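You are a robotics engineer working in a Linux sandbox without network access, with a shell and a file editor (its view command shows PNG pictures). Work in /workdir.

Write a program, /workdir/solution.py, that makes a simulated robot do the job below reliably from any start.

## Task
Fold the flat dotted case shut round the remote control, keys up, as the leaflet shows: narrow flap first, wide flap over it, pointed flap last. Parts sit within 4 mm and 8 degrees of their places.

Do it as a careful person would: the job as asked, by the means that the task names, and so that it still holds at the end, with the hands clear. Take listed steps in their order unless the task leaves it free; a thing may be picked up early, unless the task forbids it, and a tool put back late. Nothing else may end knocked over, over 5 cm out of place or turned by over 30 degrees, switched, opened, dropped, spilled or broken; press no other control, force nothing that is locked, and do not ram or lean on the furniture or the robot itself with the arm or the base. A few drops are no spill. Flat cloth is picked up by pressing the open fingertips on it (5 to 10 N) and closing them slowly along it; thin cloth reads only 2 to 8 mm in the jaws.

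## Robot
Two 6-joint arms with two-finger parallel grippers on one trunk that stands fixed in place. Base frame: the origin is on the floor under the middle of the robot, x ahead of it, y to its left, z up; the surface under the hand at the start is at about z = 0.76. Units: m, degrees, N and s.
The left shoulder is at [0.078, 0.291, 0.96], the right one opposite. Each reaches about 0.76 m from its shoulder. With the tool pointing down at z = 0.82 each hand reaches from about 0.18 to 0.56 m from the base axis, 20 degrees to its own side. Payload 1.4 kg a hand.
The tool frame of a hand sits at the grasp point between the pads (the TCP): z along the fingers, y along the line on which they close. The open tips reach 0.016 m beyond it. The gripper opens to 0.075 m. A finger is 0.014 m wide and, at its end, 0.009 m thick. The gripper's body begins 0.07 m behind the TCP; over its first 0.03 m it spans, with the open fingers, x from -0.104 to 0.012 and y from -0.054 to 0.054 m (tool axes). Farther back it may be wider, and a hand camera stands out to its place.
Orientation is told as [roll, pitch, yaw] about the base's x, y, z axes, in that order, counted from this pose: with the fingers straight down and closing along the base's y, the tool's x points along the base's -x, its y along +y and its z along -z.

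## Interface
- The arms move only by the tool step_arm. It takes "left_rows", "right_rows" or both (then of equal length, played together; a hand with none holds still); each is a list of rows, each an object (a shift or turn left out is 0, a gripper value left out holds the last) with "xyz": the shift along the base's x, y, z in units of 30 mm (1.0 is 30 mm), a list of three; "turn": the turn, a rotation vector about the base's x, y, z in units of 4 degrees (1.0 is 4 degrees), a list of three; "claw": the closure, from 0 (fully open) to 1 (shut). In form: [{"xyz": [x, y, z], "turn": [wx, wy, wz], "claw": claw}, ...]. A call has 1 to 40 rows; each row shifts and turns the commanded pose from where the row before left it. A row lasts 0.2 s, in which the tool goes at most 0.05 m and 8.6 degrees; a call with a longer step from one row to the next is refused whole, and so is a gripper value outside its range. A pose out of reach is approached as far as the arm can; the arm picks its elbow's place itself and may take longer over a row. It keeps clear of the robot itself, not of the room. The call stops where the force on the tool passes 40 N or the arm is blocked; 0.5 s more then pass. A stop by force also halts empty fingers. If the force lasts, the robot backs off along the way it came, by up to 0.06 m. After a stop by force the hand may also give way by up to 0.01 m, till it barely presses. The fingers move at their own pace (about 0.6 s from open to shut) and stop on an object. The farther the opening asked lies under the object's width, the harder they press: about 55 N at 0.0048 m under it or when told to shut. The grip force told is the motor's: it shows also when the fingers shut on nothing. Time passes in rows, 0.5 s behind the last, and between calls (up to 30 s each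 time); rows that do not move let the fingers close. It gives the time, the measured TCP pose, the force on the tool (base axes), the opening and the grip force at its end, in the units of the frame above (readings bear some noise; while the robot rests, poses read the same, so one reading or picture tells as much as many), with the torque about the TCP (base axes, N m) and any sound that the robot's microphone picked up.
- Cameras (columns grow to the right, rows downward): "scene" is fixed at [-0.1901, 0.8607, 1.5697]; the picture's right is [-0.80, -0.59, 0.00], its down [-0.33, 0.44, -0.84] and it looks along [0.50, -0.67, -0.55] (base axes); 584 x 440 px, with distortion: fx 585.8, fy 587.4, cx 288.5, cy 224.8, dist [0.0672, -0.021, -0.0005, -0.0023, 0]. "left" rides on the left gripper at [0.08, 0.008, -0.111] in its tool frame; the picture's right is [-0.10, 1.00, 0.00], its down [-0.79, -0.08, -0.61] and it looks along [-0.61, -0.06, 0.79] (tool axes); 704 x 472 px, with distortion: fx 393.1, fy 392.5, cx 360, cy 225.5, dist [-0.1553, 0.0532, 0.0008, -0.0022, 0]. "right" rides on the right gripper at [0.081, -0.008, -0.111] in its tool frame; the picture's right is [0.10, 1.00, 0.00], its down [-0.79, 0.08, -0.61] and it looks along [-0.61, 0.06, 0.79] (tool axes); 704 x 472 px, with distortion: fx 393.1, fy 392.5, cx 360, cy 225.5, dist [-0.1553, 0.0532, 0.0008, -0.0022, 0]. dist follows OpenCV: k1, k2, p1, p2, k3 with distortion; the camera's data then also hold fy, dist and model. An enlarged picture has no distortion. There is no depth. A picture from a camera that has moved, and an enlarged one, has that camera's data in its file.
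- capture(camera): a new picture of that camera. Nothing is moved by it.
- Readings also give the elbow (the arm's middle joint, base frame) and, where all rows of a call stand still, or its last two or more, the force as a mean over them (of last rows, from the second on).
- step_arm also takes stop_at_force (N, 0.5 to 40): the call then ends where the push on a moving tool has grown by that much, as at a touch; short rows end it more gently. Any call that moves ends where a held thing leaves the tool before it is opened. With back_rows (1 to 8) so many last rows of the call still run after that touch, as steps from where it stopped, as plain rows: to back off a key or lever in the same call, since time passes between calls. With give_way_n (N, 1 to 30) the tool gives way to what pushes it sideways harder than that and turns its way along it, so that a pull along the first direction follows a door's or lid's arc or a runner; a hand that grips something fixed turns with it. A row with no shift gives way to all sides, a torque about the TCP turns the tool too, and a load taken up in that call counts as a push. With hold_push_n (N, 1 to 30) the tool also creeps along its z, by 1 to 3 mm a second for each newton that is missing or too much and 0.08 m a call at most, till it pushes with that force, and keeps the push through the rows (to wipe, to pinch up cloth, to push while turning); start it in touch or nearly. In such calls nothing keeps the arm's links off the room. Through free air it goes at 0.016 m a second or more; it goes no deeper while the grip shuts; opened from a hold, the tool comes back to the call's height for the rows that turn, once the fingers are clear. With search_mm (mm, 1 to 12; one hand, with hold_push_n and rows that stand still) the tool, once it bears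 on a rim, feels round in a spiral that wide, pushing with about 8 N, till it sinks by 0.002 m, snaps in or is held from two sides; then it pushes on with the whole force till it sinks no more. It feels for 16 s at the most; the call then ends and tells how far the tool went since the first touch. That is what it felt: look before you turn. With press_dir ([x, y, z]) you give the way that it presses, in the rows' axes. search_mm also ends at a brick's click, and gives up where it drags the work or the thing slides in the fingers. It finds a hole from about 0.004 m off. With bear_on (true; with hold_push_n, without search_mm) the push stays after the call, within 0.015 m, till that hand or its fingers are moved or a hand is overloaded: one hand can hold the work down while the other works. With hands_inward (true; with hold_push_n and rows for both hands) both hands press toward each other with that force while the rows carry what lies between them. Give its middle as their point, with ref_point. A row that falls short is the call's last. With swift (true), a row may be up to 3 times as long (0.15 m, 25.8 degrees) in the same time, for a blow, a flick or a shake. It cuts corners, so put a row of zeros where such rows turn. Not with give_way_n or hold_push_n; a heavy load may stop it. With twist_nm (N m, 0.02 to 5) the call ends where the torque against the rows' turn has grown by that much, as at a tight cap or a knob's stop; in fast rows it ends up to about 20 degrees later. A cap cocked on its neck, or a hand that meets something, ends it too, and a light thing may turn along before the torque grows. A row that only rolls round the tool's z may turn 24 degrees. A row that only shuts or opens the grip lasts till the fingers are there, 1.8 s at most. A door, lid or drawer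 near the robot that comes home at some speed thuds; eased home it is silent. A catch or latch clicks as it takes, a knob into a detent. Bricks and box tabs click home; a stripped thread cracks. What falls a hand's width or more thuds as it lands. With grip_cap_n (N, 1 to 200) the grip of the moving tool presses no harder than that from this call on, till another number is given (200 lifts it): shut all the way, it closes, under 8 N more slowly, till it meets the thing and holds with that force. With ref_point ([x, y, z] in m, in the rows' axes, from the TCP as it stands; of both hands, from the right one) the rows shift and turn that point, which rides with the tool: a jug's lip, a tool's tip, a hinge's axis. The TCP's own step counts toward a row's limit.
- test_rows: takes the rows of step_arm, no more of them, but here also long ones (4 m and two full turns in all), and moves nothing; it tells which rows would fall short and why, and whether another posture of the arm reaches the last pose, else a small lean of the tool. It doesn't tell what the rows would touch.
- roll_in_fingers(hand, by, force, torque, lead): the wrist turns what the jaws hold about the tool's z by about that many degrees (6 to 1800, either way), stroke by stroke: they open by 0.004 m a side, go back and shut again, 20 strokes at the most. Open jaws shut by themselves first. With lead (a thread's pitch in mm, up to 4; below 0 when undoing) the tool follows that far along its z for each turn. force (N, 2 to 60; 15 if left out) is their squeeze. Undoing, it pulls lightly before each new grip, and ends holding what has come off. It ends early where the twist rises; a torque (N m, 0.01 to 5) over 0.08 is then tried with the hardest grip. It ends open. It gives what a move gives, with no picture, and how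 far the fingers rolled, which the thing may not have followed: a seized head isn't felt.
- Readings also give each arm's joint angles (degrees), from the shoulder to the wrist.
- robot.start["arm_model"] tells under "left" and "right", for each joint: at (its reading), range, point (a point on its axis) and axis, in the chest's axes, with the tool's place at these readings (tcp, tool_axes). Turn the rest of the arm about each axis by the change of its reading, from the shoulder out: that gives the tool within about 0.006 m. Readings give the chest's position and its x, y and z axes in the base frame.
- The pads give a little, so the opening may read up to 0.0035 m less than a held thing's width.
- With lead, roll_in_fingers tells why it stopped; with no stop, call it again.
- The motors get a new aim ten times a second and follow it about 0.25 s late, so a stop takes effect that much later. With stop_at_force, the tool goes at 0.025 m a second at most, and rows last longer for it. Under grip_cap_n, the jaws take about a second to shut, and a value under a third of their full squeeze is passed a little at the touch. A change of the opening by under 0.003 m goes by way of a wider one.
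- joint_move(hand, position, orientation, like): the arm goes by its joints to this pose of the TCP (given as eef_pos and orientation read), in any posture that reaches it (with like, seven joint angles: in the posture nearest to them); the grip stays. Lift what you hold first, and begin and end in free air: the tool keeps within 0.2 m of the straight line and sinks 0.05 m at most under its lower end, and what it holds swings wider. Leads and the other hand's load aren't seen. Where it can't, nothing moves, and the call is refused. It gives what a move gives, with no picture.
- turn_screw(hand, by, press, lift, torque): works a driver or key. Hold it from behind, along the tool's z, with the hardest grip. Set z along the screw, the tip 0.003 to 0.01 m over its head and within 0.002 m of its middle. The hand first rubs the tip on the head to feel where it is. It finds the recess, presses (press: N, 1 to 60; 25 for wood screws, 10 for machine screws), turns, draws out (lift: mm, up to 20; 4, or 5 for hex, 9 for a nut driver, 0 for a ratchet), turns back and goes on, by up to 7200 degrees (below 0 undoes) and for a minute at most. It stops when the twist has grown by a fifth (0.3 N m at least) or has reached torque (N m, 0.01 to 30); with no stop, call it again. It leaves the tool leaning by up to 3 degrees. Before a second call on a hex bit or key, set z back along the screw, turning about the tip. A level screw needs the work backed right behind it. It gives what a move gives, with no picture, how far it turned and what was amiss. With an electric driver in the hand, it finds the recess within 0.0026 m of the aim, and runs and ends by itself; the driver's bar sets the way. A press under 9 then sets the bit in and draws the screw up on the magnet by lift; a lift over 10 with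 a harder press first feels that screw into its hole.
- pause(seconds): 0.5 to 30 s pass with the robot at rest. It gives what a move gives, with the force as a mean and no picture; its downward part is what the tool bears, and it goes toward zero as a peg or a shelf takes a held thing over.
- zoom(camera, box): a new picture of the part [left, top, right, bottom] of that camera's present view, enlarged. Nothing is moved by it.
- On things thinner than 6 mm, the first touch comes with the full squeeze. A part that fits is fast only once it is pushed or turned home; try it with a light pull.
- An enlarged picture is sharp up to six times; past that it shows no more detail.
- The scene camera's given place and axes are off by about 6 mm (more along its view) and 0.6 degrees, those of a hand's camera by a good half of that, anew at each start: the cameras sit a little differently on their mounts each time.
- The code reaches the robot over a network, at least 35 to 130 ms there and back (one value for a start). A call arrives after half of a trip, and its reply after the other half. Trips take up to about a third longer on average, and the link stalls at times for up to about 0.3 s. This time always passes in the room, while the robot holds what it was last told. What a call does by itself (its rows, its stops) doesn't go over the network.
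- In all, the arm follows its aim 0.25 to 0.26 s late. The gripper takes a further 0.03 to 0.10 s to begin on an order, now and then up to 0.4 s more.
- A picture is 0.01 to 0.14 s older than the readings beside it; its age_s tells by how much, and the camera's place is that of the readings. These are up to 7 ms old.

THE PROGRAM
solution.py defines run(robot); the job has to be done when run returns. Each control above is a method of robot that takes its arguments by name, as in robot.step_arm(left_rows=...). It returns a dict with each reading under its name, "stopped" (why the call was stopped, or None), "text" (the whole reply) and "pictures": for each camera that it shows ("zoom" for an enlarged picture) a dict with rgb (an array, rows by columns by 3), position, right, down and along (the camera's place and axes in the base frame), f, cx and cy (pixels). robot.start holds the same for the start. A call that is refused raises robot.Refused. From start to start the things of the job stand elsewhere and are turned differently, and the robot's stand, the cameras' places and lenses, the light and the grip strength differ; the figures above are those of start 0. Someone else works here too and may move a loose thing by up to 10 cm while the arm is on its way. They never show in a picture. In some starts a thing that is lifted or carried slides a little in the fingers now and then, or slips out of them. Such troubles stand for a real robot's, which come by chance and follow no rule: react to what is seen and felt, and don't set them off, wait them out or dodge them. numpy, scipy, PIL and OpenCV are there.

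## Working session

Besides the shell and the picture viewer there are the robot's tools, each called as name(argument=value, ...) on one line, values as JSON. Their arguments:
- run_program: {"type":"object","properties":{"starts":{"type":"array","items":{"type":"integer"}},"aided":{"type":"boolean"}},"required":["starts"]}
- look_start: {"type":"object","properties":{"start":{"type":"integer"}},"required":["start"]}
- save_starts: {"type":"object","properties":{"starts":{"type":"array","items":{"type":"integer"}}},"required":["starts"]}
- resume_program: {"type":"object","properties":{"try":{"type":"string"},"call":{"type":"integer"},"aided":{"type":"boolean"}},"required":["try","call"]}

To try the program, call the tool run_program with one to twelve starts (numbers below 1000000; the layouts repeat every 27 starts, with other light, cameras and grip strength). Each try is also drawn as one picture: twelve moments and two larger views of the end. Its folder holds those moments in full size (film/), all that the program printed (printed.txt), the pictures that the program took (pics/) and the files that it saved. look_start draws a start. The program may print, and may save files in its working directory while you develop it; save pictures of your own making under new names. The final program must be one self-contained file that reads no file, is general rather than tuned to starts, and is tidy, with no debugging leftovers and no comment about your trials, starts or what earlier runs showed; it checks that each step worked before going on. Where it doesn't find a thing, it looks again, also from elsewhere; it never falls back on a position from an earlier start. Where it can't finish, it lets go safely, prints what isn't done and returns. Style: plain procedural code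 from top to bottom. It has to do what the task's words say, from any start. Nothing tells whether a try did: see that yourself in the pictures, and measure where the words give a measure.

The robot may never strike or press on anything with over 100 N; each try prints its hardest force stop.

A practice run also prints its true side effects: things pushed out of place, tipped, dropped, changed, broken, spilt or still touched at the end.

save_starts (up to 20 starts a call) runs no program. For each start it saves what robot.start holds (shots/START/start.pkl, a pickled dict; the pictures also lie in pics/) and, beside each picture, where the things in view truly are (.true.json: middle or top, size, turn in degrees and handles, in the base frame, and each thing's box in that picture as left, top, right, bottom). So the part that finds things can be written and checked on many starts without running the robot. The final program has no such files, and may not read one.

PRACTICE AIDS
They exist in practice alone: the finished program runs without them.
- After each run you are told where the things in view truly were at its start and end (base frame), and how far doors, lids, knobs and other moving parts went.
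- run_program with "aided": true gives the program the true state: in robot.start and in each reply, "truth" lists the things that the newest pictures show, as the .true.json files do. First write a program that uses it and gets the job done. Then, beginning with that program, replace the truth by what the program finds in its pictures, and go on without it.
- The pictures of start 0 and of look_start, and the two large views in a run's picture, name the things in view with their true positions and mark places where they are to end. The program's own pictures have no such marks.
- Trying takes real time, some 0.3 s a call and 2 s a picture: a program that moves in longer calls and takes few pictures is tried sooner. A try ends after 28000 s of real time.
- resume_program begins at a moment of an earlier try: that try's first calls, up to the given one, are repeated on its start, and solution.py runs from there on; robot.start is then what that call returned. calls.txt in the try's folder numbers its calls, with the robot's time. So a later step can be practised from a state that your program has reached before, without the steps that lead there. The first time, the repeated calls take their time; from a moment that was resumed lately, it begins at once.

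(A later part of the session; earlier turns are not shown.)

```bash
cd /workdir; ls; ls src dev; wc src/*.py; cat src/p1_model.py src/p2*.py
```

```text
dev
pics
runs
shots
solution.py
src
start0
dev:
C
L
S
__pycache__
all.py
build.py
cmd2.py
cmd3.py
cmd4.py
cmd_.py
data.py
ed.py
exp.py
exp_head.py
exp_sq.py
exp_sq2.py
final_044.py
fits.pkl
found.pkl
hook.py
inhand.py
jumps.py
layouts.pkl
ld.py
leaf.py
lib.py
mont.py
multi.py
near.py
places.py
plot.py
pushes.py
regress.py
remfit.py
room.py
room2.py
show.py
sq.py
src_backup_033
src_backup_036
src_backup_037
src_backup_040
src_backup_041
src_backup_042
src_backup_051
state.pkl
state2.pkl
state3.pkl
state4.pkl
t1.py
t10.py
t11.py
t12.py
t13.py
t14.py
t15.py
t16.py
t17.py
t18.py
t2.py
t3.py
t4.py
t5.py
t6.py
t7.py
t8.py
t9.py
table.py
taken.py
top.py
views.py
vis.py
why.py
wrapper.py

src:
p1_model.py
p2_vision.py
p3_motion.py
p4_plan.py
p5_steps.py
p6_main.py
  265  1399  9953 src/p1_model.py
  394  2791 20415 src/p2_vision.py
  140   771  5738 src/p3_motion.py
  412  2346 18167 src/p4_plan.py
  429  2657 21217 src/p5_steps.py
  233   964  8361 src/p6_main.py
 1873 10928 83851 total
"""Fold the flat dotted case shut round the remote control.

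The case, the remote and the leaflet are modelled as solids and fitted to the edges in the pictures. The same fit
learns how far the arms and cameras are off. Every fold is planned from the fitted state and looked at afterwards.
Lengths are in metres and angles in degrees.
"""
from itertools import product
from types import SimpleNamespace

import cv2
import numpy as np
from numpy.linalg import norm
from scipy.spatial import ConvexHull
from scipy.spatial.transform import Rotation

st = SimpleNamespace()


class Trouble(Exception):
    pass


# ---------------------------------------------------------------- geometry

X, Y, UP = np.eye(3)
DOWNWARD = np.diag([-1.0, 1.0, -1.0])
TABLE_Z = 0.76
WORK_FAR, WORK_RIGHT, WORK_CORNER = 0.78, -0.47, 0.98


def spin(vector):
    return cv2.Rodrigues(np.radians(np.asarray(vector, float)))[0]


def spin_between(start, end):
    return np.degrees(Rotation.from_matrix(end @ start.T).as_rotvec())


def euler(angles):
    return spin(UP * angles[2]) @ spin(Y * angles[1]) @ spin(X * angles[0])


def wrap(degrees):
    return (degrees + 180) % 360 - 180


def heading(vector):
    return np.degrees(np.arctan2(vector[1], vector[0]))


def ray_at(level, degrees):
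    return level * np.cos(np.radians(degrees)) + UP * np.sin(np.radians(degrees))


# ---------------------------------------------------------------- the arms

SIDE = {"left": 1, "right": -1}
JOINT_LOW = np.array([-148, -88, 22, -88, 2, -118.0])
JOINT_HIGH = np.array([173, 118, 175, 88, 178, 118.0])
JOINT_AT = np.array([[0.06, 0, 0.919], [0.08, 0, 0.96], [0.08, 0, 1.224], [0.02, 0, 1.469], [0.02, 0, 1.543],
                     [0.02, 0, 1.543]])
JOINT_PLAY = np.array([0.22, 0.75, 0.42, 0.3, 0.25, 0.3])
TIP = 0.016
MAX_OPENING = 0.075


def chain(hand, q):
    """Tool position and axes, and each joint's point and axis."""
    s = SIDE[hand]
    R, shift, points, axes = np.eye(3), np.zeros(3), [], []
    for at, axis, turn in zip(JOINT_AT + Y * 0.3 * s, (-s * UP, Y, Y, Y, -s * X, Y), q):
        points.append(R @ at + shift)
        axes.append(R @ axis)
        R = R @ spin(axis * turn)
        shift = points[-1] - R @ at
    return R @ [0.064, 0.1337 * s, 1.543] + shift, R @ spin(X * 90 * s), np.array(points), np.array(axes)


def forward(hand, q):
    return chain(hand, q)[:2]


def inverse(hand, p, R):
    s = SIDE[hand]
    wrist = p - R @ [0.044, 0, 0.1663] - [0.06, 0.3 * s, 0.96]
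    azimuth = np.arctan2(wrist[1], wrist[0])
    out = np.array([np.cos(azimuth), np.sin(azimuth), 0])
    pitch = np.arctan2(R[:, 2] @ out, R[2, 2]) % (2 * np.pi)
    r, h = wrist @ out - 0.02 - 0.074 * np.sin(pitch), wrist[2] - 0.074 * np.cos(pitch)
    upper, fore = 0.264, 0.25224
    cosine = (r * r + h * h - upper ** 2 - fore ** 2) / (2 * upper * fore)
    if abs(cosine) > 1:
        return None
    shoulder = np.arctan2(r, h) - np.arctan2(fore * np.sqrt(1 - cosine ** 2), upper + fore * cosine)
    elbow = np.arccos(cosine) + np.radians(13.76)
    ahead = np.cos(pitch) * out - np.sin(pitch) * UP
    lean = np.pi / 2 + s * np.arcsin(R[1, 2] * out[0] - R[0, 2] * out[1])
    roll = -s * np.arctan2(ahead @ -R[:, 1], ahead @ R[:, 0])
    return np.degrees([-s * azimuth, shoulder, elbow, pitch - shoulder - elbow, lean, roll])


def weight_torques(hand, q):
    p, R, points, axes = chain(hand, q)
    masses = [(1.2, (points[1] + points[2]) / 2, 2), (1.0, (points[2] + points[3]) / 2, 3), (0.45, points[3], 4),
              (0.4, points[4], 5), (0.7, p - R @ [0.044, 0, 0.1], 6)]
    lever = lambda at: (at - points)[:, 0] * axes[:, 1] - (at - points)[:, 1] * axes[:, 0]
    return sum(9.81 * mass * (np.arange(6) < carried) * lever(at) for mass, at, carried in masses)


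# ---------------------------------------------------------------- what is estimated

CASE, CREASES, REMOTE, LEAFLET, JITTER = (np.arange(*r) for r in ((0, 6), (6, 13), (13, 19), (19, 25), (25, 31)))
MOUNT = {"left": np.arange(31, 37), "right": np.arange(37, 43), "scene": np.arange(43, 49)}
OFFSET = {"left": np.arange(49, 55), "right": np.arange(55, 61)}
SAG = {"left": np.arange(61, 67), "right": np.arange(67, 73)}
POSE_STEP = [1e-4] * 3 + [0.03] * 3
STEP = np.array(POSE_STEP + [0.03] * 7 + POSE_STEP * 6 + [0.03] * 24)
PLANAR = [0, 1, 5]
THINGS = np.r_[CASE, CREASES, REMOTE]


def assume(indices, values, spreads):
    """Forget what was known of these quantities and start from the given values."""
    st.x[indices] = values
    st.P[indices, :] = st.P[:, indices] = 0
    st.P[indices, indices] = np.square(spreads)


def doubt(indices, spreads):
    st.P[indices, indices] += np.square(spreads)


def spread(indices):
    return np.sqrt(st.P[indices, indices])


def assume_on_table(thing, place, yaw, metres, degrees):
    assume(thing, [place[0], place[1], TABLE_Z, 0, 0, yaw], [metres, metres, 0.0002, 0.1, 0.05, degrees])


def joint_error(hand, q, x):
    return x[OFFSET[hand]] + x[SAG[hand]] * weight_torques(hand, q)


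# ---------------------------------------------------------------- the things as solids

TABLE, PINK, RED, BLACK, PAPER = range(5)
(BASE, NARROW_SIDE, NARROW_FLAP, WIDE_SIDE, WIDE_FLAP, SHORT_END, HEAD_END, POINTED_FLAP,
 REMOTE_BODY, LEAFLET_BODY) = range(10)
PANELS = list(range(8))
NAME = ["base", "narrow side", "narrow flap", "wide side", "wide flap", "short end", "head end", "pointed flap"]
SKIN = 0.0014
HINGE_Z = 0.0017
FLOOR = HINGE_Z + SKIN
REMOTE_TOP = 0.016
RED_KEY = np.array([-0.068, -0.012, 0.017])
LENGTH = [0, 0.0234, 0.044, 0.0273, 0.0548, 0.0283, 0.0313, 0.062]
MOST_FOLDED = [108, 106, 108, 106, 92, 92, 100]
HALF_WIDTH = [0, 0.0908, 0.0908, 0.0908, 0.0908, 0.0287, 0.0287, 0.027]
HINGE = {NARROW_SIDE: (BASE, -90, 0.027), NARROW_FLAP: (NARROW_SIDE, 0, LENGTH[NARROW_SIDE]),
         WIDE_SIDE: (BASE, 90, 0.027), WIDE_FLAP: (WIDE_SIDE, 0, LENGTH[WIDE_SIDE]),
         SHORT_END: (BASE, 180, 0.093), HEAD_END: (BASE, 0, 0.093), POINTED_FLAP: (HEAD_END, 0, LENGTH[HEAD_END])}


def solid(rings, spacing=0.008):
    """The convex hull of some outlines, with points along those outlines."""
    rings = np.array(rings, float)
    points, ways = [], []
    for ring in rings:
        for a, b in zip(ring, np.roll(ring, -1, 0)):
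            n = max(1, round(norm(b - a) / spacing))
            points += [a + (b - a) * (i + 0.5) / n for i in range(n)]
            ways += [(b - a) / n] * n
    planes = np.unique(ConvexHull(rings.reshape(-1, 3)).equations.round(6), axis=0)
    return SimpleNamespace(planes=planes, points=np.array(points), ways=np.array(ways))


def sheet(outline):
    return solid([[(a, b, z) for a, b in outline] for z in (-SKIN, SKIN)])


def rectangle(start, end, half):
    return [(start, -half), (end, -half), (end, half), (start, half)]


def remote_ring(inset, z, corner=0.0125):
    middles = np.array([(1, 1, 1), (-1, 1, 1), (-1, -1, 1), (1, -1, 1)]) * [0.0876 - corner, 0.0226 - corner, z]
    return [middle + spin(UP * (90 * k + t))[:, 0] * (corner - inset)
            for k, middle in enumerate(middles) for t in (0, 30, 60, 90)]


def on_leaflet(across, up):
    return Y * across + ray_at(X, 117) * up


SOLIDS = ([sheet(rectangle(-0.093, 0.093, 0.027))]
          + [sheet(rectangle(0, LENGTH[i], HALF_WIDTH[i])) for i in range(1, 7)]
          + [sheet([(0, -0.027), (0.03, -0.027), (LENGTH[POINTED_FLAP], 0), (0.03, 0.027), (0, 0.027)]),
             solid([remote_ring(*ring) for ring in ((0.0027, 0.0012), (0, 0.005), (0, 0.0127), (0.002, 0.0154))]),
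             solid([[Y * -0.21, Y * 0.21, Y * 0.21 + far, Y * -0.21 + far]
                    for far in (on_leaflet(0, 0.297), X * -0.193)], 0.02)])


def crease(panel):
    return CREASES[panel - 1]


def angle(panel):
    return st.x[crease(panel)]


def elevation(panel):
    return 0 if panel == BASE else angle(panel) + elevation(HINGE[panel][0])


def outward(panel):
    parent, turn, _ = HINGE[panel]
    return spin(UP * (st.x[CASE[5]] + turn))[:, 0] if parent == BASE else outward(parent)


def changed(indices, values, x=None):
    x = (st.x if x is None else x).copy()
    x[indices] = values
    return x


def frames(x):
    """Axes and origin of each solid. A panel's x runs away from its crease and its z out of its inner face.
    The remote's x runs away from its red key; once it lies in the case, its pose is counted from the case's."""
    R = euler(x[CASE[3:]])
    poses = [(R, x[CASE[:3]] + R[:, 2] * HINGE_Z)]
    for panel, (parent, turn, reach) in HINGE.items():
        R, origin = poses[parent]
        R = R @ spin(UP * turn)
        poses.append((R @ spin(-Y * x[crease(panel)]), origin + R[:, 0] * reach))
    return poses + [(euler(pose[3:]), pose[:3]) for pose in (x[REMOTE] + x[CASE] * st.remote_in, x[LEAFLET])]


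def placed(poses, owner, local):
    R, origin = np.array([pose[0] for pose in poses]), np.array([pose[1] for pose in poses])
    return np.einsum("nij,nj->ni", R[owner], local) + origin[owner]


def outline_of(parts, x):
    poses = frames(x)
    return np.vstack([SOLIDS[part].points @ poses[part][0].T + poses[part][1] for part in parts])


def cast(eye, rays, poses, parts):
    """What each ray meets first: its colour, its distance and the solid."""
    colour, depth, owner = np.full(len(rays), TABLE), np.full(len(rays), 9.0), np.full(len(rays), -1)
    for part in parts:
        R, origin = poses[part]
        planes = SOLIDS[part].planes
        slope = rays @ R @ planes[:, :3].T
        t = -(planes[:, :3] @ ((eye - origin) @ R) + planes[:, 3]) / np.where(slope == 0, 1e-9, slope)
        enter = np.where(slope < 0, t, -9)
        near = enter.max(1)
        hit = (near < np.where(slope >= 0, t, 9).min(1)) & (near < depth) & (near > 0)
        inner = planes[enter[hit].argmax(1), 2] > 0.9
        colour[hit] = {REMOTE_BODY: BLACK, LEAFLET_BODY: PAPER}.get(part, np.where(inner, PINK, RED))
        depth[hit], owner[hit] = near[hit], part
    return colour, depth, owner


# ---------------------------------------------------------------- pictures

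SHADE = np.array([[10, 80, 190], [215, 180, 175], [165, 35, 45], [45, 45, 45], [190, 190, 190.0]])
CONTRAST = np.zeros((5, 5, 3))
for (one, two), weights in {(TABLE, PINK): (1, 0, -1), (TABLE, RED): (1, 0, -1), (TABLE, BLACK): (1, 0, -1),
                            (TABLE, PAPER): (1, 0, -1), (PINK, RED): (1, -1.25, 0), (BLACK, PINK): (1, 0, 0),
                            (BLACK, RED): (1, -1, 0)}.items():
    CONTRAST[one, two], CONTRAST[two, one] = weights, -np.array(weights)

FINGER_HULLS = [[(0.007, 0, 0.016), (-0.009, 0, 0.016), (0.007, 0.003, 0.016), (-0.009, 0.003, 0.016),
                 (0.008, 0, -0.014), (-0.03, 0, -0.014), (0.008, 0.007, -0.014), (-0.03, 0.007, -0.014)],
                [(0.008, 0, -0.014), (-0.03, 0, -0.014), (0.008, 0.007, -0.014), (-0.03, 0.007, -0.014),
                 (0.009, 0, -0.066), (-0.085, 0, -0.066), (0.009, 0.029, -0.066), (-0.085, 0.029, -0.066)]]
FINGER_EDGES = [((4.9, 2.74, 16), (7, 6.32, -13.9), 14), ((7, 6.32, -13.9), (7, 21.4, -50), 14),
                ((-52.7, 0, -50), (-26.7, 0, -10), 10), ((-26.7, 0, -10), (-7.5, 0, 16), 8),
                ((-7.5, 0, 16), (4.9, 0, 16), 5), ((4.9, 0, 16), (4.9, 2.74, 16), 1)]


def camera_pose(pic, x):
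    """Where the camera truly was, by the estimate x."""
    R = pic.axes @ spin(x[MOUNT[pic.name][3:]])
    eye = pic.eye + pic.axes @ x[MOUNT[pic.name][:3]]
    if pic.name in SIDE:
        p, tool = forward(pic.name, pic.q + x[OFFSET[pic.name]] + x[SAG[pic.name]] * pic.torques)
        turn = tool @ pic.tool[1].T
        eye, R = p + turn @ (eye - pic.tool[0]), turn @ R
    return eye + x[JITTER[:3]], R @ spin(x[JITTER[3:]])


def project(pic, camera, points):
    local = (points - camera[0]) @ camera[1]
    a, b = (local[:, :2] / np.maximum(local[:, 2:], 0.01)).clip(-1.6, 1.6).T
    k1, k2, p1, p2, k3 = pic.dist
    r = a * a + b * b
    gain = 1 + r * (k1 + r * (k2 + r * k3))
    return np.c_[a * gain + 2 * p1 * a * b + p2 * (r + 2 * a * a),
                 b * gain + p1 * (r + 2 * b * b) + 2 * p2 * a * b] * pic.f + pic.c


def sample(image, uv):
    flat = uv.reshape(len(uv), -1, 2).astype(np.float32)
    values = cv2.remap(image, flat[..., 0], flat[..., 1], cv2.INTER_LINEAR)
    return values.reshape(uv.shape[:-1] + image.shape[2:])


def in_view(pic, uv):
    return sample(pic.clear, uv) > 0.99


def fixed_camera(pic, x):
    """The camera's pose in the frame of its hand."""
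    p, R = pic.tool
    return (pic.eye + pic.axes @ x[MOUNT[pic.name][:3]] - p) @ R, R.T @ pic.axes @ spin(x[MOUNT[pic.name][3:]])


def blank_fingers(pic):
    hulls = [(np.array(hull) + Y * pic.opening / 2) * [1, s, 1] for hull in FINGER_HULLS for s in (1, -1)]
    hulls.append(np.array(list(product((0.012, -0.1), (-0.056, 0.056), (-0.058, -0.085)))))
    mask = np.zeros(pic.rgb.shape[:2], np.uint8)
    for hull in hulls:
        cv2.fillConvexPoly(mask, cv2.convexHull(project(pic, fixed_camera(pic, st.x), hull).astype(np.int32)), 1)
    grow = 2 * int(4 + 4000 * spread(MOUNT[pic.name][0])) + 1
    pic.clear[cv2.dilate(mask, np.ones((grow, grow), np.uint8)) > 0] = 0


def soft(value):
    return 0.5 + 0.5 * np.tanh(value)


def picture_from(name, data, reply):
    pic = SimpleNamespace(name=name, eye=np.array(data["position"]), dist=data.get("dist", np.zeros(5)),
                          axes=np.array([data["right"], data["down"], data["along"]]).T,
                          f=np.array([data["f"], data.get("fy", data["f"])]), c=np.array([data["cx"], data["cy"]]),
                          rgb=cv2.GaussianBlur(data["rgb"].astype(np.float32), (0, 0), 0.7))
    pic.clear = np.zeros(pic.rgb.shape[:2], np.float32)
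    pic.clear[4:-4, 4:-4] = 1
    r, g, b = cv2.GaussianBlur(pic.rgb, (0, 0), 1.0).transpose(2, 0, 1)
    cyan = (2 * g + b) / 3
    pic.blue = soft(((cyan - r) / (cyan + r + 20) / np.clip(0.37 - b / 700, 0.034, 0.15) - 1) / 0.45)
    pic.redness = (r - g) / (r + g + 20)
    pic.red = soft((pic.redness - 0.3) / 0.08) * soft(((r - b) / (r + b + 20) - 0.1) / 0.08)
< truncated lines 446-473 >
...e] * pic.f[0]
    colour, depth, _ = cast(camera[0], np.vstack([ray + aside * k for k in (-3.5, -0.6, 0.6, 3.5)]), poses,
                           {*st.present, *parts})
    far, near, near_other, far_other = colour.reshape(4, -1)
    weights = CONTRAST[far, far_other]
    rise = lambda one, two: ((SHADE[two] - SHADE[one]) * weights).sum(1)
    step = (rise(near, near_other) > 0.5 * rise(far, far_other)) & ~line
    line &= (far == PINK) & (far_other == PINK)
    weights[line] = CONTRAST[PINK, RED]
    uv = project(pic, camera, points)
    along = project(pic, camera, points + tangent / 2) - project(pic, camera, points - tangent / 2)
    normal = along[:, ::-1] * [-1, 1] / (norm(along, axis=1)[:, None] + 1e-9)
    normal *= np.sign(((project(pic, camera, points + aside * distance[:, None]) - uv) * normal).sum(1))[:, None]
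    keep = (step | line) & (depth.reshape(4, -1)[1:3].min(0) > distance - 0.003)
    keep &= (ray @ camera[1][:, 2] > 0.55) & in_view(pic, uv)
    return SimpleNamespace(owner=owner[keep], local=local[keep], uv=uv[keep], along=along[keep], normal=normal[keep],
                           weights=weights[keep], line=line[keep])


def best_offsets(score, liking):
    """For each row the place of the best peak, counted from the middle, and its liking."""
    k = liking[:, 1:-1].argmax(1) + 1
    rows = np.arange(len(k))
    before, top, after = score[rows, k - 1], score[rows, k], score[rows, k + 1]
    fine = np.clip((after - before) / (2 * (2 * top - before - after) + 1e-6), -0.5, 0.5)
    return k - score.shape[1] // 2 + fine, liking[rows, k] * (top >= before) * (top >= after)


def find_edges(pic, edges, reach):
    offsets = np.arange(-reach - 3, reach + 4)
    grid = (edges.uv[:, None, None] + offsets[None, :, None, None] * edges.normal[:, None, None]
            + np.linspace(-0.5, 0.5, 9)[None, None, :, None] * edges.along[:, None, None])
    rgb = sample(pic.rgb, grid)
    value = (rgb * edges.weights[:, None, None]).sum(3)
    level = rgb.max(3).mean(2)
    rise = np.median(value[:, 4:-2] - value[:, 2:-4], axis=2)
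    ridge = np.sort(value[:, 3:-3] - (value[:, :-6] + value[:, 6:]) / 2, axis=2)[:, :, 2]
    score = np.where(edges.line[:, None], ridge, rise) * in_view(pic, grid[:, 3:-3, 4])
    level = np.maximum(level[:, :-6], level[:, 6:]) + 15
    shift, strength = best_offsets(score, score / level * np.exp(-0.5 * (offsets[3:-3] / reach) ** 2))
    return shift, strength > 0.04


def solve(x, P, across, shift, found, reach, active):
    """One robust step that joins the measured edge shifts with what is already known."""
    root = np.linalg.cholesky(P)
    J = np.array([across(x + STEP * (np.arange(len(x)) == k)) / STEP[k] for k in active]).T @ root[active]
    prior, d = np.linalg.solve(root, x - st.x), np.zeros(len(x))
    for scale in np.array([1, 0.5, 0.3, 0.2, 0.2]) * (reach + 1):
        w = found / (1 + ((shift - J @ d) / scale) ** 2) ** 2 / (0.7 + 0.15 * reach) ** 2
        H = J.T @ (J * w[:, None]) + np.eye(len(x))
        d = np.linalg.solve(H, J.T @ (w * shift) - prior)
    P = root @ np.linalg.solve(H, root.T)
    return x + root @ d, (P + P.T) / 2, found & (abs(shift - J @ d) < 1.5)


def fit_edges(pic, parts, x, prior):
    active = np.r_[THINGS, LEAFLET, JITTER, MOUNT[pic.name]]
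    if pic.name in SIDE:
        active = np.r_[active, OFFSET[pic.name], SAG[pic.name]]
    for reach in (16, 10, 6, 4, 3) if pic.name in SIDE else (8, 6, 4, 3):
        edges = edge_points(pic, x, parts)
        if len(edges.uv) < 10:
            return SimpleNamespace(x=st.x, P=st.P, share=0.0, seen=np.zeros(10), met=np.zeros(10))
        across = lambda y: ((project(pic, camera_pose(pic, y), placed(frames(y), edges.owner, edges.local))
                             - edges.uv) * edges.normal).sum(1)
        x, P, met = solve(x, prior, across, *find_edges(pic, edges, reach), reach, active)
        x[CREASES] = x[CREASES].clip(-3, MOST_FOLDED)
    return SimpleNamespace(x=x, P=P, share=met.mean(), seen=np.bincount(edges.owner, minlength=10),
                           met=np.bincount(edges.owner[met], minlength=10))


def surprise(x):
    """How far the state x is from the estimate: 1 or more is not to be put down to chance."""
    return (x - st.x) @ np.linalg.solve(st.P, x - st.x) / 60


def fit(pic, parts, start):
    """Fit these solids to the picture. Where the outcome is a surprise, the things have moved, not the cameras."""
    x = start
    if surprise(start) < 1:
        result = fit_edges(pic, parts, start, st.P)
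        if surprise(result.x) < 1:
            return result
        x = result.x
    change = np.maximum(abs(x - st.x), abs(start - st.x))[THINGS]
    return fit_edges(pic, parts, start, st.P + np.diag(changed(THINGS, 4 * change ** 2, 0 * start)))


def adopt(result):
    st.x, st.P = result.x, result.P


def fit_fingers(pic):
    """Learn from the outline of the open fingers how the hand's camera sits."""
    spans = [(np.array(a) / 1000 + Y * pic.opening / 2, np.subtract(b, a) / 1000 / n, i, s)
             for a, b, n in FINGER_EDGES for i in range(n) for s in (1, -1)]
    points = np.array([(a + way * (i + 0.5)) * [1, s, 1] for a, way, i, s in spans])
    ways = np.array([way * [1, s, 1] * s for _, way, _, s in spans])
    mount, bright = MOUNT[pic.name], pic.rgb.max(2)

    def outline(x):
        camera = fixed_camera(pic, x)
        uv = project(pic, camera, points)
        along = project(pic, camera, points + ways / 10) - uv
        return uv, along[:, ::-1] * [1, -1] / norm(along, axis=1)[:, None]

    def contrast(x):
        uv, normal = outline(x)
        return np.tanh((sample(bright, uv + 2 * normal) - sample(bright, uv - 2 * normal)) / 25).sum()

    tries = [st.x.copy() for _ in range(13 * 13 * 7)]
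    for x, offset in zip(tries, product(np.linspace(-3, 3, 13), np.linspace(-3, 3, 13), np.linspace(-3, 3, 7))):
        x[mount[:3]] += spread(mount[:3]) * offset
    x = max(tries, key=contrast)
    for reach in (5, 4, 3, 3):
        uv, normal = outline(x)
        values = sample(bright, uv[:, None] + np.arange(-reach - 1, reach + 2)[None, :, None] * normal[:, None])
        shift, strength = best_offsets(*[values[:, 2:] - values[:, :-2]] * 2)
        x, P, met = solve(x, st.P, lambda y: ((outline(y)[0] - uv) * normal).sum(1), shift, strength > 12, reach, mount)
    if met.mean() > 0.7:
        st.x, st.P = x, P
    return met.mean() > 0.7


def sweep(pic, layers, centre, radius, yaws, cell, count=4):
    """The best few places and yaws on the table for a set of marks, each layer being a picture and its points."""
    camera = camera_pose(pic, st.x)
    n = int(radius / cell) + 1
    pad = int(max(norm(points[:, :2], axis=1).max() for _, points in layers) / cell) + 2
    axis = np.arange(-n - pad, n + pad + 1) * cell
    ground = np.dstack(np.meshgrid(axis + centre[0], axis + centre[1], [TABLE_Z], indexing="ij")).reshape(-1, 3)
    total = np.zeros((len(yaws), 2 * n + 1, 2 * n + 1), np.float32)
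    for image, points in layers:
        levels = np.round(points[:, 2] / 0.005).astype(int)
        for level in set(levels):
            uv = project(pic, camera, ground + UP * level * 0.005).reshape(len(axis), -1, 2)
            flat = sample(image * pic.clear, uv) / len(points)
            for k, yaw in enumerate(yaws):
                for i, j in np.round(points[levels == level] @ spin(UP * yaw).T / cell).astype(int)[:, :2] + pad:
                    total[k] += flat[i:i + 2 * n + 1, j:j + 2 * n + 1]
    x, y = np.meshgrid(centre[0] + axis[pad:-pad], centre[1] + axis[pad:-pad], indexing="ij")
    total[:, (x > WORK_FAR) | (y < WORK_RIGHT) | (x - y > WORK_CORNER)] = -9
    found, m = [], int(0.025 / cell)
    for _ in range(count):
        k, i, j = np.unravel_index(total.argmax(), total.shape)
        found.append([centre[0] + (i - n) * cell, centre[1] + (j - n) * cell, yaws[k]])
        total[abs(wrap(yaws - yaws[k])) < 25, max(0, i - m):i + m + 1, max(0, j - m):j + m + 1] = -9
    return found


def case_layers(pic):
    """Marks just inside the case's outline, which should not be blue, and just outside, which should."""
    poses, inner, outer = frames(changed(CASE, 0)), [], []
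    for panel in PANELS:
        half = len(SOLIDS[panel].points) // 2
        points, ways = SOLIDS[panel].points[:half] * [1, 1, 0], SOLIDS[panel].ways[:half]
        out = np.cross(ways, UP) / norm(ways, axis=1)[:, None]
        inner.append(placed(poses, np.full(half, panel), points - out * 0.006))
        outer.append(placed(poses, np.full(half, panel), points + out * 0.009))
    inner, outer = np.vstack(inner), np.vstack(outer)
    for a, b in product((-0.005, 0.005), repeat=2):
        outer = outer[cast(UP * 3, outer + [a, b, -3], poses, PANELS)[0] == TABLE]
    return [(1 - 2 * pic.blue, inner[::2]), (2 * pic.blue - 1, outer)]


def remote_layers(ground):
    """Marks on the remote, where the ground should not show, and round it, where it should."""
    rows = np.linspace(-0.07, 0.07, 9)
    return [(1 - 2 * ground, np.array(remote_ring(0.007, 0.014) + list(product(rows, (-0.015, 0, 0.015), [0.014])))),
            (2 * ground - 1, np.array(remote_ring(-0.016, 0.005) + list(product(rows, (-0.04, 0.04), [0.005]))))]


def leaflet_layers(pic):
    """Marks on the leaflet's red drawings, on its blank paper, and on the table before it."""
    bars = [((-0.18, 0.143), (-0.11, 0.121)), ((-0.045, 0.155), (0.023, 0.136)), ((-0.05, 0.072), (0.05, 0.042)),
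            ((0.08, 0.047), (0.185, 0.047))]
    across = np.linspace(-0.195, 0.195, 14)
    return [(2 * pic.red - 1, np.array([on_leaflet(*point) for bar in bars for point in np.linspace(*bar, 8)])),
            (1 - 2 * (pic.red + pic.blue), np.array([on_leaflet(a, b) for a in across for b in (0.01, 0.1, 0.185)])),
            (pic.blue - 0.5, np.array([(0.012, a, 0) for a in across]))]


def shown_at(pic, image, points):
    return sample(image * pic.clear, project(pic, camera_pose(pic, st.x), points))


def colour_clues(pic):
    """Rays through the surroundings of the case, and how badly each colour would suit what they show."""
    eye, axes = camera_pose(pic, st.x)
    grid = np.dstack(np.meshgrid(np.arange(-420, 420, 6), np.arange(-270, 270, 6), pic.f[:1]))
    rays = grid.reshape(-1, 3) @ axes.T
    rays /= norm(rays, axis=1)[:, None]
    near_case = (norm(np.cross(rays, case_middle() - eye), axis=1) < 0.25) & (rays[:, 2] < -0.1)
    used = near_case & (shown_at(pic, 1, eye + rays) > 0.99)
    rays = rays[used]
    if len(rays) < 50:
        return None
    images = pic.blue, pic.light, cv2.blur(pic.redness, (5, 5))
    blue, light, redness = (shown_at(pic, image, eye + rays) for image in images)
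    red, pale = soft((redness - 0.33) / 0.05), soft((0.18 - redness) / 0.05)
    bare = on_map(cv2.erode(st.free * table_top(), np.ones((5, 5))), eye + rays * ((TABLE_Z - eye[2]) / rays[:, 2:]))
    costs = [(1 - blue) * bare, blue + 0.6 * red, np.maximum(blue, 0.7 * pale),
             blue + red + 0.3 * (light > 0.95), 0 * blue]
    return SimpleNamespace(rays=rays @ axes, costs=np.array(costs).T, used=used.reshape(grid.shape[:2]))


def misfit(pic, clues, x):
    """Where the picture has other colours than the state x would give: how much of it lies at the case,
    as a share of the case's area, and how much there is in all."""
    eye, axes = camera_pose(pic, x)
    colour, _, owner = cast(eye, clues.rays @ axes.T, frames(x), st.present)
    costs, case = clues.costs[np.arange(len(colour)), colour], np.zeros(clues.used.shape, np.uint8)
    case[clues.used] = np.isin(owner, PANELS)
    return costs[cv2.dilate(case, np.ones((7, 7)))[clues.used] > 0].sum() / (case.sum() + 100), costs.sum() / 1500


def slid(pic, clues, x):
    """The state x with the case at the place nearby that suits the picture's colours best."""
    for step in (0.012, 0.006, 0.003):
        near = [changed(CASE[:2], x[CASE[:2]] + way, x) for way in product((0, -step, step), repeat=2)]
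        x = min(near, key=lambda y: misfit(pic, clues, y)[1])
    return x


def refolded(pic, clues, x):
    """The state x with the creases that suit the picture's colours best."""
    eye, axes = camera_pose(pic, x)
    rays = clues.rays @ axes.T
    for chain_of in [(WIDE_SIDE, WIDE_FLAP), (NARROW_SIDE, NARROW_FLAP), (HEAD_END, POINTED_FLAP), (SHORT_END,)]:
        rest, limit, _ = cast(eye, rays, frames(x), [part for part in st.present if part not in chain_of])
        creases = crease(np.array(chain_of))

        def cost(angles):
            colour, depth, _ = cast(eye, rays, frames(changed(creases, angles, x)), chain_of)
            return (clues.costs[np.arange(len(rays)), np.where(depth < limit, colour, rest)].sum()
                    + 0.2 * abs(angles - st.x[creases]).sum())

        best = min([x[creases]] + list(np.array(list(product(range(4, 105, 12), repeat=len(creases))))), key=cost)
        x = changed(creases, min(best + np.array(list(product((0, -4, 4), repeat=len(creases)))), key=cost), x)
    return x


# ---------------------------------------------------------------- the free part of the table

CELL = 0.01
MAP = np.array([[(0.1 + i * CELL, -0.6 + j * CELL, TABLE_Z) for j in range(120)] for i in range(80)])
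SEWING_SIDE = (MAP[..., 1] < -0.24) & (MAP[..., 0] - MAP[..., 1] > 0.6)


def on_map(image, points):
    return sample(image, (points - MAP[0, 0])[:, 1::-1] / CELL)


def map_of(parts):
    """The cells under these solids."""
    owner = cast(UP * 9, MAP.reshape(-1, 3) - UP * 9, frames(st.x), parts)[2]
    return (owner >= 0).reshape(MAP.shape[:2]).astype(np.uint8)


def note_free_table(pic):
    """Mark the cells that show bare or bear the work. On the right, the sewing machine may stand on any other cell."""
    blue = shown_at(pic, pic.blue, MAP.reshape(-1, 3)).reshape(MAP.shape[:2]) > 0.7
    st.bare |= blue
    st.free = np.maximum(st.free, blue | (cv2.dilate(map_of(set(st.present) - {LEAFLET_BODY}), np.ones((5, 5))) > 0))
    st.taken = depth_in(SEWING_SIDE & (cv2.morphologyEx(free_cells(), cv2.MORPH_OPEN, np.ones((4, 4))) == 0))


def free_cells():
    return cv2.morphologyEx(st.free, cv2.MORPH_CLOSE, np.ones((5, 5)))


def table_top():
    """The cells within the outline of the largest patch of bare table."""
    count, labels, sizes, _ = cv2.connectedComponentsWithStats(cv2.erode(st.bare.astype(np.uint8), np.ones((3, 3))))
    table = np.zeros(st.bare.shape, np.uint8)
    if count > 1:
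        patch = labels == 1 + sizes[1:, cv2.CC_STAT_AREA].argmax()
        cv2.fillConvexPoly(table, cv2.convexHull(cv2.findNonZero(patch.astype(np.uint8))), 1)
    return table


def depth_in(cells):
    """For each cell how far inside the given ones it is, below zero outside them."""
    inside, outside = (cv2.distanceTransform(mask.astype(np.uint8), cv2.DIST_L2, 5) for mask in (cells > 0, cells == 0))
    return (np.where(cells > 0, inside - 0.5, 0.5 - outside) * CELL).astype(np.float32)
```

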